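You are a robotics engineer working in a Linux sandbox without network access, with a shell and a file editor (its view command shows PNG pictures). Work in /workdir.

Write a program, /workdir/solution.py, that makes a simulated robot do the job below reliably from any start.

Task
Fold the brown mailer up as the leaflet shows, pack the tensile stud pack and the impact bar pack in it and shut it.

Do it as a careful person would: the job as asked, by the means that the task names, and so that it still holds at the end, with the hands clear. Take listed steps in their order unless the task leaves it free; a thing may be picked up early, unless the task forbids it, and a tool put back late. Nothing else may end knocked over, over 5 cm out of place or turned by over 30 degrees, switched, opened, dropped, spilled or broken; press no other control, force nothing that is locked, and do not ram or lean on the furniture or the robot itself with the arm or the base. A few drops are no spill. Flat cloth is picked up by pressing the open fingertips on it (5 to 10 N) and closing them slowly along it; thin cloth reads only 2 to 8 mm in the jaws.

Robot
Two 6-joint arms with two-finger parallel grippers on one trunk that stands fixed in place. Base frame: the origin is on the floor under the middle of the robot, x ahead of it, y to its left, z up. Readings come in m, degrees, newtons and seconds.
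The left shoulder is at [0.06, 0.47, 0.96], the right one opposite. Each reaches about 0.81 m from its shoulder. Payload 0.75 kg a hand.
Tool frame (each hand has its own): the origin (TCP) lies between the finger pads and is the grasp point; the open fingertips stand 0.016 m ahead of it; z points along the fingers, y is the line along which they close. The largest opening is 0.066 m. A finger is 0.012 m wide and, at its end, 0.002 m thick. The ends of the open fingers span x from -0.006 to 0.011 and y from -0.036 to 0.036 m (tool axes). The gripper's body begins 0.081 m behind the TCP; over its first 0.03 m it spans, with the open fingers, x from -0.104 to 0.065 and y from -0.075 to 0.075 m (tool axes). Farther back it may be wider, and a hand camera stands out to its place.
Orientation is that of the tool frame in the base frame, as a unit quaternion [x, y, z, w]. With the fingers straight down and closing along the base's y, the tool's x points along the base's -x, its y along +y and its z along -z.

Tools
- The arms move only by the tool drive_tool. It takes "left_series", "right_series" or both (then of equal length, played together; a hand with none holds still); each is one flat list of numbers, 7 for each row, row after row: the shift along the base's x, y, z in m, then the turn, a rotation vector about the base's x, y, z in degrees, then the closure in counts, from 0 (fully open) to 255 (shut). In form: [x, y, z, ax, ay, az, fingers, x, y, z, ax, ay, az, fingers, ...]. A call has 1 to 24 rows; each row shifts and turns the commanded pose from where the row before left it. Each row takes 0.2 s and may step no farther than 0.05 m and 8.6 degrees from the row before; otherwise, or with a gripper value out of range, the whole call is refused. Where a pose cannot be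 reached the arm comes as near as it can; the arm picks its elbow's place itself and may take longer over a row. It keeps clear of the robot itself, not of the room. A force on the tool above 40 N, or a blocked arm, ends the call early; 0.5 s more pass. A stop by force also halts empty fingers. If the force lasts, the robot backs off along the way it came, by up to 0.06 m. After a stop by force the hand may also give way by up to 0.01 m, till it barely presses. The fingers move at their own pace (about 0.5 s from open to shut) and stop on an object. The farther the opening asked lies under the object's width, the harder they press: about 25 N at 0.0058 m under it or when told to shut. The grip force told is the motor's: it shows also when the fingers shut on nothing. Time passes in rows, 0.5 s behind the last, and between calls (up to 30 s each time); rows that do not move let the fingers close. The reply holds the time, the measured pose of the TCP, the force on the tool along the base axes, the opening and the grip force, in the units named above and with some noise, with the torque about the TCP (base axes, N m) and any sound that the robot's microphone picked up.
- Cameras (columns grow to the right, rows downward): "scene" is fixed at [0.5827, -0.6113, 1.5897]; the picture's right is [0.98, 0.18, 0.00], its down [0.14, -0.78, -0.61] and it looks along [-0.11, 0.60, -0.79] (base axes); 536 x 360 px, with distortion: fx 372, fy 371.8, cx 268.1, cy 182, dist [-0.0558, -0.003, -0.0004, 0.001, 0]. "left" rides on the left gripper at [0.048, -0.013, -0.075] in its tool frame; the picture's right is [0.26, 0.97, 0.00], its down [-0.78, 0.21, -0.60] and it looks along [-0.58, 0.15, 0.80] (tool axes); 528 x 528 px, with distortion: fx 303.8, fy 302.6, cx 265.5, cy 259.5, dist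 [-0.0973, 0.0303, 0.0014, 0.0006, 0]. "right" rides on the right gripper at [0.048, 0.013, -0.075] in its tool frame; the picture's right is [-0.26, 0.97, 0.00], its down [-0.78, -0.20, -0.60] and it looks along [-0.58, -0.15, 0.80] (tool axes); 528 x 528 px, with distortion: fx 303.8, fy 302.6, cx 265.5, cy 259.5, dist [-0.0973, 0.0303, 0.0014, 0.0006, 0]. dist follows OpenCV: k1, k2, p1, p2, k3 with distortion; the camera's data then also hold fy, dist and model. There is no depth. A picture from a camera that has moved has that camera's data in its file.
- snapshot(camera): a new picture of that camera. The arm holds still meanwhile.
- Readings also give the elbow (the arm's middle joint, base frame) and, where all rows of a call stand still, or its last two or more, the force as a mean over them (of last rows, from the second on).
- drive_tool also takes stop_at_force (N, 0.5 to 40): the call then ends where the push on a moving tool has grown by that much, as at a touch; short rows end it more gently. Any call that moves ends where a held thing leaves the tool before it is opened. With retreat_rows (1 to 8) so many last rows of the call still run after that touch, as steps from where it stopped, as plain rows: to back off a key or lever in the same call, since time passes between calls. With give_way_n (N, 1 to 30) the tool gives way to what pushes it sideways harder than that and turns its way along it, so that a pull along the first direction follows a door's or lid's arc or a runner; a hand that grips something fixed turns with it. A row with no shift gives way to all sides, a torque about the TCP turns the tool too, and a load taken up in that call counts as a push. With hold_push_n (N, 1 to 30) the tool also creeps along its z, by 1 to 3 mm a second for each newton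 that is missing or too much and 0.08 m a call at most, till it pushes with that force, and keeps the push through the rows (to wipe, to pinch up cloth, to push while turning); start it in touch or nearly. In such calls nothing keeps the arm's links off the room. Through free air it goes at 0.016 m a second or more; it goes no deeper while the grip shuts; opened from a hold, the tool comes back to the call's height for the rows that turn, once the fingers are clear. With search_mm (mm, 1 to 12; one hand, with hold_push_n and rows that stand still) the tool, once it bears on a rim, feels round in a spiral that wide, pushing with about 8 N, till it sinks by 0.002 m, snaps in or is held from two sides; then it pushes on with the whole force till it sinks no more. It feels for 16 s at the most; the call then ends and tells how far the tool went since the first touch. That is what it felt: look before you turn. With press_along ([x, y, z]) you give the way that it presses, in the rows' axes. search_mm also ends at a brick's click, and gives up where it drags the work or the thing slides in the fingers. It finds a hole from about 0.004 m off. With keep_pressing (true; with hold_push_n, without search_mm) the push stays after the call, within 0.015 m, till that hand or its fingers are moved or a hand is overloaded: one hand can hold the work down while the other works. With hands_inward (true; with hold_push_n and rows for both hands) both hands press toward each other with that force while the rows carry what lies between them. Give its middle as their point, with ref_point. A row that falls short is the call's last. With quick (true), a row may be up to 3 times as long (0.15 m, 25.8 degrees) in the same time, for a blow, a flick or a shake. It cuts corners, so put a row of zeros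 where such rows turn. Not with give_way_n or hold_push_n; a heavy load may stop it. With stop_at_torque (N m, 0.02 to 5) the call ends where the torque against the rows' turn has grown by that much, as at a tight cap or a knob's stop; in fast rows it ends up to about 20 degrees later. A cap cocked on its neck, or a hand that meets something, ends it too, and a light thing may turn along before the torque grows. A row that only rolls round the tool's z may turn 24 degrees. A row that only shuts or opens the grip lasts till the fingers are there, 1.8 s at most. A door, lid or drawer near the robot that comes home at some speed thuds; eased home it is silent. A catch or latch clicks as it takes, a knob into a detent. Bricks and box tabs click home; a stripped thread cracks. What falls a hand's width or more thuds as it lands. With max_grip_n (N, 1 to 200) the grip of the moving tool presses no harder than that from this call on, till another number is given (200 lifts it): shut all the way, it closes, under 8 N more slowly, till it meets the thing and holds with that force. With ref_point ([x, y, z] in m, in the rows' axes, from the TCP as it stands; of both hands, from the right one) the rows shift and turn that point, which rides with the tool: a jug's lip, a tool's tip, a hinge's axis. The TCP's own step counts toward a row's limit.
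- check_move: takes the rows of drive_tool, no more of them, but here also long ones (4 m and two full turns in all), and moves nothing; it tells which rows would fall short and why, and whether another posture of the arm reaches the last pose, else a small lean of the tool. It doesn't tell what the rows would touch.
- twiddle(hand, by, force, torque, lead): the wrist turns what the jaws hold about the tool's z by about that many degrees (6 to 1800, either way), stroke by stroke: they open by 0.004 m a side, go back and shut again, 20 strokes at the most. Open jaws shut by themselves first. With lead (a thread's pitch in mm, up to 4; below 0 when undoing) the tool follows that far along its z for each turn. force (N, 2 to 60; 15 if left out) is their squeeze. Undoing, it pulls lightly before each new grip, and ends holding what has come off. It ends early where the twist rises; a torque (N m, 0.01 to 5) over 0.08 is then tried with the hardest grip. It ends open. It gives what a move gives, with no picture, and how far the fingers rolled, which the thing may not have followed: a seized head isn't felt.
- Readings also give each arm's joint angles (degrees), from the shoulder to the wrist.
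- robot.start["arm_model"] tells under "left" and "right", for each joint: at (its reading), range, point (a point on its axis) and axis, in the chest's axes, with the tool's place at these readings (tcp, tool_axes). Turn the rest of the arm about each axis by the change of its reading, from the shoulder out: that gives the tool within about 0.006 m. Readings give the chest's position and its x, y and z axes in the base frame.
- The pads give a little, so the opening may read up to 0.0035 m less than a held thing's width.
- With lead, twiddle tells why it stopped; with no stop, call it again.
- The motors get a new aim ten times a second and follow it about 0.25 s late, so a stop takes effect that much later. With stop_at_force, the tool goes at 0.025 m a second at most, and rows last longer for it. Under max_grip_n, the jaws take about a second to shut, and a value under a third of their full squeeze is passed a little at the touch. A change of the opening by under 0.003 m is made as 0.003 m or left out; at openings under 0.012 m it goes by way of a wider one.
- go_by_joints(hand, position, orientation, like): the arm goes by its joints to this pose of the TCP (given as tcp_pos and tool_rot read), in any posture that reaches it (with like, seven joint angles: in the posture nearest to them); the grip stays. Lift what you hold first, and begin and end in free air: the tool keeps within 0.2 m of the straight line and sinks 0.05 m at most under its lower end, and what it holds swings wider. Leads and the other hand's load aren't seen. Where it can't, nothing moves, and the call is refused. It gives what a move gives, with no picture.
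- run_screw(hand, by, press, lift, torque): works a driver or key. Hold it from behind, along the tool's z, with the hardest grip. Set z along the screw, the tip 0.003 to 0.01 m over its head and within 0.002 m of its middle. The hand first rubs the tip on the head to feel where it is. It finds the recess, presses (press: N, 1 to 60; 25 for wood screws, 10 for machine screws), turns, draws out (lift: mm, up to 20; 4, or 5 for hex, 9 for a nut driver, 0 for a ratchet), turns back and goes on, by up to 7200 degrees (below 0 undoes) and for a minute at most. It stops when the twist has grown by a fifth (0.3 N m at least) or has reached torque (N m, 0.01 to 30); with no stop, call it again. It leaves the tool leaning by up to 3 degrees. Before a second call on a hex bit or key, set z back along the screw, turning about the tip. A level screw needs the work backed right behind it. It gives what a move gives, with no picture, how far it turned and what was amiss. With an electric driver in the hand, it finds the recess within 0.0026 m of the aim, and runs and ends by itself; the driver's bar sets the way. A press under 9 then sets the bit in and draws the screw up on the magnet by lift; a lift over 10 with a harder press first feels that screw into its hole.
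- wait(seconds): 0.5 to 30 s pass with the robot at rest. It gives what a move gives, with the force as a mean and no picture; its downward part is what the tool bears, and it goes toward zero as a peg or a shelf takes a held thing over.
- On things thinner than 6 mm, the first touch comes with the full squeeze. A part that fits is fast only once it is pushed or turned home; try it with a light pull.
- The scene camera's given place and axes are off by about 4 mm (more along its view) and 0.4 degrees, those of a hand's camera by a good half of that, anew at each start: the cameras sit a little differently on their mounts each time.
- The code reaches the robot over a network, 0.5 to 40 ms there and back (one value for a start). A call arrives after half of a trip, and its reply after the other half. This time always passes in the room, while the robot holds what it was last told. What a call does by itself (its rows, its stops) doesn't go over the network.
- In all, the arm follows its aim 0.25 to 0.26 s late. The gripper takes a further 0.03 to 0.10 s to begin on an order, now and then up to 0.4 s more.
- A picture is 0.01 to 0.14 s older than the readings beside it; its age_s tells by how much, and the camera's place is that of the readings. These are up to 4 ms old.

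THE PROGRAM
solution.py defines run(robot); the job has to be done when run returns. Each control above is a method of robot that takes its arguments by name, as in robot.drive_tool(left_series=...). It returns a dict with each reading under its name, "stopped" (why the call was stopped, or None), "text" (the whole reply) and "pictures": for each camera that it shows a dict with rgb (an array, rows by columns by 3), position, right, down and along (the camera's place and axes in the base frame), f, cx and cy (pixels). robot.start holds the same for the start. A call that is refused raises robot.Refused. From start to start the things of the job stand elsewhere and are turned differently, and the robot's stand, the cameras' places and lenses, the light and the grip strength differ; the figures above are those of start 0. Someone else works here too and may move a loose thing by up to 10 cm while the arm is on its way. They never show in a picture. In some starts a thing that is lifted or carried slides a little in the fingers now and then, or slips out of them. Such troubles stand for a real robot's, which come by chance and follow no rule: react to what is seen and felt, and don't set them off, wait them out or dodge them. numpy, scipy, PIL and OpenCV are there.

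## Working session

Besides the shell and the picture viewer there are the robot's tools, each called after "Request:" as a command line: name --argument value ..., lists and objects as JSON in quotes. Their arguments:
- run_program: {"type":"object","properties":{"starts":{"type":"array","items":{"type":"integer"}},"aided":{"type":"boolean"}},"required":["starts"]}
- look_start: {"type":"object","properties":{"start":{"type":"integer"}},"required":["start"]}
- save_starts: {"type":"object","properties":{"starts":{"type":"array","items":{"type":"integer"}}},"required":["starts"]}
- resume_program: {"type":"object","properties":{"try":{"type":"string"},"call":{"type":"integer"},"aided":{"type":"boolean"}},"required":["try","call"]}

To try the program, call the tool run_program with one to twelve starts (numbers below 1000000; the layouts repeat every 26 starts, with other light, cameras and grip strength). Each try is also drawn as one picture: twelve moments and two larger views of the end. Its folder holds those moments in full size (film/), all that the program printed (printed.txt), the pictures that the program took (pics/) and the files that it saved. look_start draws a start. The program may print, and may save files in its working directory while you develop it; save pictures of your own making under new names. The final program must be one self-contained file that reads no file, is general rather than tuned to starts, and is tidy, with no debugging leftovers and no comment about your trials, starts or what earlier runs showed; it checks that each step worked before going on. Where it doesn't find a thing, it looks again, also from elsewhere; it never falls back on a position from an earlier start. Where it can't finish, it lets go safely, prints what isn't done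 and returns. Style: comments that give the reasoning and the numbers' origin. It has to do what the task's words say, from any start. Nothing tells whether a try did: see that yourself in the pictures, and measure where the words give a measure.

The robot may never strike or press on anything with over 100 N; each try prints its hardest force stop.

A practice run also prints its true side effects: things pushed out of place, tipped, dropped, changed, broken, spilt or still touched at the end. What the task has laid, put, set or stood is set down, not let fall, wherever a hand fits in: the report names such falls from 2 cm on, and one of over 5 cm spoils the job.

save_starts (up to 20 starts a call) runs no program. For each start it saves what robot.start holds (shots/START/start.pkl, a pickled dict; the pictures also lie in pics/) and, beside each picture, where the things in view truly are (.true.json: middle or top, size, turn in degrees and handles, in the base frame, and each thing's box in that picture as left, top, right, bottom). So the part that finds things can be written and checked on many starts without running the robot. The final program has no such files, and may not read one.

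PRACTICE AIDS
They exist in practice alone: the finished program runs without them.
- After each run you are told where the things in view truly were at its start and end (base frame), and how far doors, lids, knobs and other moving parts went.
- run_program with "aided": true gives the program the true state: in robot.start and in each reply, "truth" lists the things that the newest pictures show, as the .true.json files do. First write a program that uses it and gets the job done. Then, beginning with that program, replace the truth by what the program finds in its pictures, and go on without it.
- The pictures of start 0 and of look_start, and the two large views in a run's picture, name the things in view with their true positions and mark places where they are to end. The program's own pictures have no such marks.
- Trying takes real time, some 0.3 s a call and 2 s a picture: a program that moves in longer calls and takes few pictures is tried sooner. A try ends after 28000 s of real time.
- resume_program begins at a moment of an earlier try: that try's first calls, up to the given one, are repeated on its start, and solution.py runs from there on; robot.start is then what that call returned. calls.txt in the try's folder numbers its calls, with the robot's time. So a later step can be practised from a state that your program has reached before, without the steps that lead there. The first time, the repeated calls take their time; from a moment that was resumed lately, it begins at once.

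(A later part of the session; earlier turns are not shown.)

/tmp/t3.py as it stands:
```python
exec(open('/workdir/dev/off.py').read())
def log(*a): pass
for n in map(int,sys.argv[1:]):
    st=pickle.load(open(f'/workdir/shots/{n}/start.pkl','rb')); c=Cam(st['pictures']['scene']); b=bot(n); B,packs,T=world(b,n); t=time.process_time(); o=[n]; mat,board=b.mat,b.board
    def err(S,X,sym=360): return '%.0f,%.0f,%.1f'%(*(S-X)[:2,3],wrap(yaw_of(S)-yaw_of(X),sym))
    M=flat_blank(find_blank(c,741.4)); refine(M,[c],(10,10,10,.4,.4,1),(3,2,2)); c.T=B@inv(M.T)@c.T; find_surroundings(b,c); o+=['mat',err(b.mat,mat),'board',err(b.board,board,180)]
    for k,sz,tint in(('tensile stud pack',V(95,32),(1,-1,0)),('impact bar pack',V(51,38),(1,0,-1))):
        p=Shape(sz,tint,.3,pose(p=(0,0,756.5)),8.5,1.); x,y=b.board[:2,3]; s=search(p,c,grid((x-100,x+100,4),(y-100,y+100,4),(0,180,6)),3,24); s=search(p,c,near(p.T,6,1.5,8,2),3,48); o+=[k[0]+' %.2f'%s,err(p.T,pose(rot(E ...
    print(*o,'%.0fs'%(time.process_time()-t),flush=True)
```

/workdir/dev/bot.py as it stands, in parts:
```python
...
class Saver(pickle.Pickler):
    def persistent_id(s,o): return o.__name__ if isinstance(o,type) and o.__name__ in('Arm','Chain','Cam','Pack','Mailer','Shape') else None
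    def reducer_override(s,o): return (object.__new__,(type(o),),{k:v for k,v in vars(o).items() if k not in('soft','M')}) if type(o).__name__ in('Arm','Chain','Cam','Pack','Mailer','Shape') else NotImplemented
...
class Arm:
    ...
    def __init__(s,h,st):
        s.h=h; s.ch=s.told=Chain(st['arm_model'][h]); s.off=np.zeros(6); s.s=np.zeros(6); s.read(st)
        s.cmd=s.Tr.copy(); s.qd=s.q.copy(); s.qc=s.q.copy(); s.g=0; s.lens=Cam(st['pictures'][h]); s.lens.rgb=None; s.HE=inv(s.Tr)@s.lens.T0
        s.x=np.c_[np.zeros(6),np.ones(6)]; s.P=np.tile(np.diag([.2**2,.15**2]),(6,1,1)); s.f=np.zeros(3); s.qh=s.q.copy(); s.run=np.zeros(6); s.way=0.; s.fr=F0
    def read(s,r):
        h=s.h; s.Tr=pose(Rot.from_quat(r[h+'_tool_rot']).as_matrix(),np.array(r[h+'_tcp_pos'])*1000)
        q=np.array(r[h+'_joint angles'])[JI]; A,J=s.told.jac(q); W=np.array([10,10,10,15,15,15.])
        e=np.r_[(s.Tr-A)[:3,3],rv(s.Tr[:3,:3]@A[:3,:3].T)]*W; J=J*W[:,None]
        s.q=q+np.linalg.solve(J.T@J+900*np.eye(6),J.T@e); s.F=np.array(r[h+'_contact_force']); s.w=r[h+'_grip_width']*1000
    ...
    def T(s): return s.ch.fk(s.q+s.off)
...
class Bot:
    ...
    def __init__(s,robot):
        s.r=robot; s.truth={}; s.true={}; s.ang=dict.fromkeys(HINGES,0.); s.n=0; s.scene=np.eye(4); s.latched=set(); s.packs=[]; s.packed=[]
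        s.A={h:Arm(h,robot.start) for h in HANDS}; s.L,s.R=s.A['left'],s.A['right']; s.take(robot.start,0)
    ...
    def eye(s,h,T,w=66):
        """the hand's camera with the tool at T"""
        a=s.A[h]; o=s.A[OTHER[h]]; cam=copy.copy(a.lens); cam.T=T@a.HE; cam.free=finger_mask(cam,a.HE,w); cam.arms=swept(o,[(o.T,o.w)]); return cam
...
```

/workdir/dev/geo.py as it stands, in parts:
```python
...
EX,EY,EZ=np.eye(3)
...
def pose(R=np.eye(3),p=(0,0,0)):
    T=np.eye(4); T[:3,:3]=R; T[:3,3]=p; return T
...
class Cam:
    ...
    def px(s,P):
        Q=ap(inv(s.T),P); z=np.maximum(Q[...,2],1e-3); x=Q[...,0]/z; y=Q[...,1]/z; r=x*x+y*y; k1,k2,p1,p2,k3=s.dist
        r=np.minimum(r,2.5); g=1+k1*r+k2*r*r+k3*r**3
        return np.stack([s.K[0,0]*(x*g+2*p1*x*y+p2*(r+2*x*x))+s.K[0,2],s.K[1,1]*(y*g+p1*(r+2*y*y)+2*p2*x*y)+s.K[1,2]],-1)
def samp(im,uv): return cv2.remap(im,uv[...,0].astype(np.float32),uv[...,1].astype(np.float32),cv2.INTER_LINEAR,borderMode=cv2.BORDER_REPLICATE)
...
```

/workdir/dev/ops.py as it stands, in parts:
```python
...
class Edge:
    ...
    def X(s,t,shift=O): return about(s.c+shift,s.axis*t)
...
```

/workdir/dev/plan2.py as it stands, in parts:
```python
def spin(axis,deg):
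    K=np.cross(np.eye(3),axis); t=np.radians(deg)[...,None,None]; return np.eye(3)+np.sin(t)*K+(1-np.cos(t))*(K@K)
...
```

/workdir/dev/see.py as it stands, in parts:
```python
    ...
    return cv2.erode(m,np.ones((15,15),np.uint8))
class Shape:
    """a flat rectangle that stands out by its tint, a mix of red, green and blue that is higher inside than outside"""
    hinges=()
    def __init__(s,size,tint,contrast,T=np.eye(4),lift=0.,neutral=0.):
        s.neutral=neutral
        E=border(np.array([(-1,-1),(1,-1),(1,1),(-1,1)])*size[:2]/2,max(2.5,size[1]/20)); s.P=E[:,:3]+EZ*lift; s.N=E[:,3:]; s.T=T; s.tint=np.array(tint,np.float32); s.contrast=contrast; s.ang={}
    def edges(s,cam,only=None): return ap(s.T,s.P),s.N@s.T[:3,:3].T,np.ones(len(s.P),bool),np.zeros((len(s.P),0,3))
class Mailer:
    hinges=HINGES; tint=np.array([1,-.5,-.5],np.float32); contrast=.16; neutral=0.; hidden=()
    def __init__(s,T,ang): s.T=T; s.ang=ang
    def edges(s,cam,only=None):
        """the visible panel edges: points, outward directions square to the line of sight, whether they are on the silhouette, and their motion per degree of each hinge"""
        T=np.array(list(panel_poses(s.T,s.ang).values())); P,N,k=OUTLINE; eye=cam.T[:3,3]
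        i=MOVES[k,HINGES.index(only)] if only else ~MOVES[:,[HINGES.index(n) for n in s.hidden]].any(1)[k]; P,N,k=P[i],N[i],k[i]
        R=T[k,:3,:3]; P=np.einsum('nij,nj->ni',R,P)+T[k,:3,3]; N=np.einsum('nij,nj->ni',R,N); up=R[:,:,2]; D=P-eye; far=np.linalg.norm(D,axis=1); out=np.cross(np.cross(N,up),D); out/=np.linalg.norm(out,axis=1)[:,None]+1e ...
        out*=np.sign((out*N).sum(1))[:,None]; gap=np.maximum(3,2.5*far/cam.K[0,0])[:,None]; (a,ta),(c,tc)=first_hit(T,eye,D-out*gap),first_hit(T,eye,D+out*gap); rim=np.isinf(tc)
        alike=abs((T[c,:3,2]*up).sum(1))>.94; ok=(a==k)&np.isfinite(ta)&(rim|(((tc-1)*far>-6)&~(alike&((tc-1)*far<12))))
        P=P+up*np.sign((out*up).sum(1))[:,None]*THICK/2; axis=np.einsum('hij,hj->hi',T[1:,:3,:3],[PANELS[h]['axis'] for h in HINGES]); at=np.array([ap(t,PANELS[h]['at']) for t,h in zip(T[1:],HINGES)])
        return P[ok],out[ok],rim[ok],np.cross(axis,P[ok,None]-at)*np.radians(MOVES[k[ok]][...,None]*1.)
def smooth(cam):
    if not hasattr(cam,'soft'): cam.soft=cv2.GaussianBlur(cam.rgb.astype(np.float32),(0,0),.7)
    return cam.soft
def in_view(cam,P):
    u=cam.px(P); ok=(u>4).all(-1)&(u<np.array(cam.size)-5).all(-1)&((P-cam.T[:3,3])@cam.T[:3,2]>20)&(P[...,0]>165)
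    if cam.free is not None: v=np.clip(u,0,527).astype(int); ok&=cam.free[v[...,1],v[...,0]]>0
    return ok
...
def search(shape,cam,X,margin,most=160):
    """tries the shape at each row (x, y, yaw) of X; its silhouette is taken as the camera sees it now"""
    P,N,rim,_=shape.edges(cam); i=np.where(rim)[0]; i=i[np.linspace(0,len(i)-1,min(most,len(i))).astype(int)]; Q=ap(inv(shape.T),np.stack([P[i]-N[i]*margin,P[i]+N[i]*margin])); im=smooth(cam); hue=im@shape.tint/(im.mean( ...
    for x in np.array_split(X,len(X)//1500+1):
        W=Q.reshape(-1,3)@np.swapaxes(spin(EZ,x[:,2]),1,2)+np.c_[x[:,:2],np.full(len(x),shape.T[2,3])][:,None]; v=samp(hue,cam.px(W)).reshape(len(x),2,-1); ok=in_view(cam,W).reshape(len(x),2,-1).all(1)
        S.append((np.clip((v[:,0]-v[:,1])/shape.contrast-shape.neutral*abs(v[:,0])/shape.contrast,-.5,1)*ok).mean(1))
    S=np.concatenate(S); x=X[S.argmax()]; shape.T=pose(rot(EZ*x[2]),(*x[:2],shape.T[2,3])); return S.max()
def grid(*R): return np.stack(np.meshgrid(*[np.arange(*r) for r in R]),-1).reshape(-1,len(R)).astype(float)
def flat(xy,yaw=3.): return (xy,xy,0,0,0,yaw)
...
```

```bash
cd /workdir/dev; python3 - <<'E'
s=open('see.py').read()
s=s.replace("""    def __init__(s,size,tint,contrast,T=np.eye(4),lift=0.,neutral=0.):
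        s.neutral=neutral""","""    def __init__(s,size,tint,contrast,T=np.eye(4),lift=0.):""").replace(" neutral=0.;","")
s=s.replace("class Shape:","""def hue_of(C,tint): return C@tint/(C.mean(-1)+8)
class Outline:
    def likeness(s,inside,outside): return (hue_of(inside,s.tint)-hue_of(outside,s.tint))/s.contrast
class Shape(Outline):""").replace("class Mailer:","""class Label(Shape):
    \"\"\"a pack's white label on its coloured top\"\"\"
    def likeness(s,inside,outside): return np.minimum(np.log((inside.min(-1)+8)/(outside.min(-1)+8))/.5,-hue_of(outside,s.tint)/.3)
class Mailer(Outline):""")
a=s.index("; im=smooth(cam); hue=im@shape.tint"); b=s.index("    S=np.concatenate(S); x=X[")
s=s[:a]+"""; S=[]
    for x in np.array_split(X,len(X)//1500+1):
        W=Q.reshape(-1,3)@np.swapaxes(spin(EZ,x[:,2]),1,2)+np.c_[x[:,:2],np.full(len(x),shape.T[2,3])][:,None]; v=samp(smooth(cam),cam.px(W)).reshape(len(x),2,-1,3); ok=in_view(cam,W).reshape(len(x),2,-1).all(1)
        S.append((np.clip(shape.likeness(v[:,0],v[:,1]),-.5,1)*ok).mean(1))
"""+s[b:]
open('see.py','w').write(s)
s=open('bot.py').read(); s=s.replace("'Mailer','Shape')","'Mailer','Shape','Label')"); open('bot.py','w').write(s)
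s=open('/tmp/t3.py').read(); s=s.replace("p=Shape(sz,tint,.3,pose(p=(0,0,756.5)),8.5,1.)","p=Label(sz,tint,.3,pose(p=(0,0,756.5)),8.5)").replace("x-100,x+100,4),(y-100,y+100,4)","x-200,x+120,4),(y-120,y+250,4)").replace("'mat',err(b.mat,mat),'board',err(b.board,board,180)",""); open('/tmp/t3.py','w').write(s)
E
OMP_NUM_THREADS=1 python3 /tmp/t3.py $(seq 0 19) > /tmp/a.txt 2>&1 & OMP_NUM_THREADS=1 python3 /tmp/t3.py $(seq 20 39) > /tmp/b.txt 2>&1; wait; paste /tmp/a.txt /tmp/b.txt
```

```text
0 t 0.77 1,-3,1.0 i 0.67 1,-3,1.0 6s	20 t 0.94 -2,-4,-1.0 i 0.81 -0,-6,1.0 6s
1 t 0.81 -1,-4,0.0 i 0.75 2,-7,0.0 6s	21 t 0.71 1,-5,0.0 i 0.69 0,-5,0.0 6s
2 t 0.63 2,-5,0.0 i 0.57 4,-8,0.0 6s	22 t 0.66 0,-2,0.0 i 0.70 1,-5,0.0 5s
3 t 0.70 5,-3,1.0 i 0.67 5,-4,-1.0 6s	23 t 0.56 4,-4,-1.0 i 0.55 4,-6,-1.0 5s
4 t 0.52 -2,-7,-3.0 i 0.48 -3,-6,-1.0 5s	24 t 0.59 2,-5,0.0 i 0.60 5,-6,0.0 6s
5 t 0.60 0,-9,1.0 i 0.57 -1,-9,1.0 6s	25 t 0.37 4,-3,1.0 i 0.13 3,-3,-1.0 5s
6 t 0.59 0,-5,1.0 i 0.58 -0,-8,1.0 6s	26 t 0.60 1,-6,1.0 i 0.42 1,-6,1.0 5s
7 t 0.89 2,-3,0.0 i 0.82 2,-3,0.0 6s	27 t 0.71 0,-5,0.0 i 0.67 2,-7,0.0 6s
8 t 0.75 3,-2,-1.0 i 0.72 3,-4,-1.0 6s	28 t 0.62 2,-6,0.0 i 0.54 2,-8,0.0 6s
9 t 0.76 1,-4,0.0 i 0.79 2,-4,4.0 5s	29 t 0.55 5,-6,1.0 i 0.50 4,-6,1.0 6s
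10 t 0.59 -0,-3,1.0 i 0.59 -2,-6,-1.0 6s	30 t 0.62 -2,-5,-1.0 i 0.64 -0,-5,1.0 5s
11 t 0.78 -3,-5,-1.0 i 0.75 -1,-8,-1.0 6s	31 t 0.79 -2,-5,-1.0 i 0.83 -2,-4,-1.0 6s
12 t 0.49 -2,-5,-1.0 i 0.50 -2,-8,-1.0 6s	32 t 0.63 -1,-6,1.0 i 0.54 -1,-9,3.0 6s
13 t 0.78 2,-2,0.0 i 0.93 3,-2,0.0 6s	33 t 0.50 3,-8,0.0 i 0.32 4,-7,0.0 6s
14 t 0.52 3,-9,2.0 i 0.32 3,-10,0.0 6s	34 t 0.53 1,-2,-1.0 i 0.61 -0,-4,1.0 6s
15 t 0.80 1,-2,0.0 i 0.77 1,-2,0.0 6s	35 t 0.77 -1,-4,0.0 i 0.78 -0,-4,0.0 6s
16 t 0.81 7,-5,1.0 i 0.71 7,-9,1.0 6s	36 t 0.86 -1,-5,-1.0 i 0.71 -1,-6,-1.0 6s
17 t 0.38 -2,-6,-1.0 i 0.50 -2,-6,2.0 6s	37 t 0.88 -2,-4,-1.0 i 0.80 -2,-5,-1.0 6s
18 t 0.49 2,-11,-3.0 i 0.37 3,-11,-1.0 6s	38 t 0.57 1,-9,-1.0 i 0.47 0,-10,-1.0 5s
19 t 0.55 -1,-5,1.0 i 0.32 0,-7,-1.0 5s	39 t 0.76 2,-3,0.0 i 0.76 1,-3,0.0 6s
```

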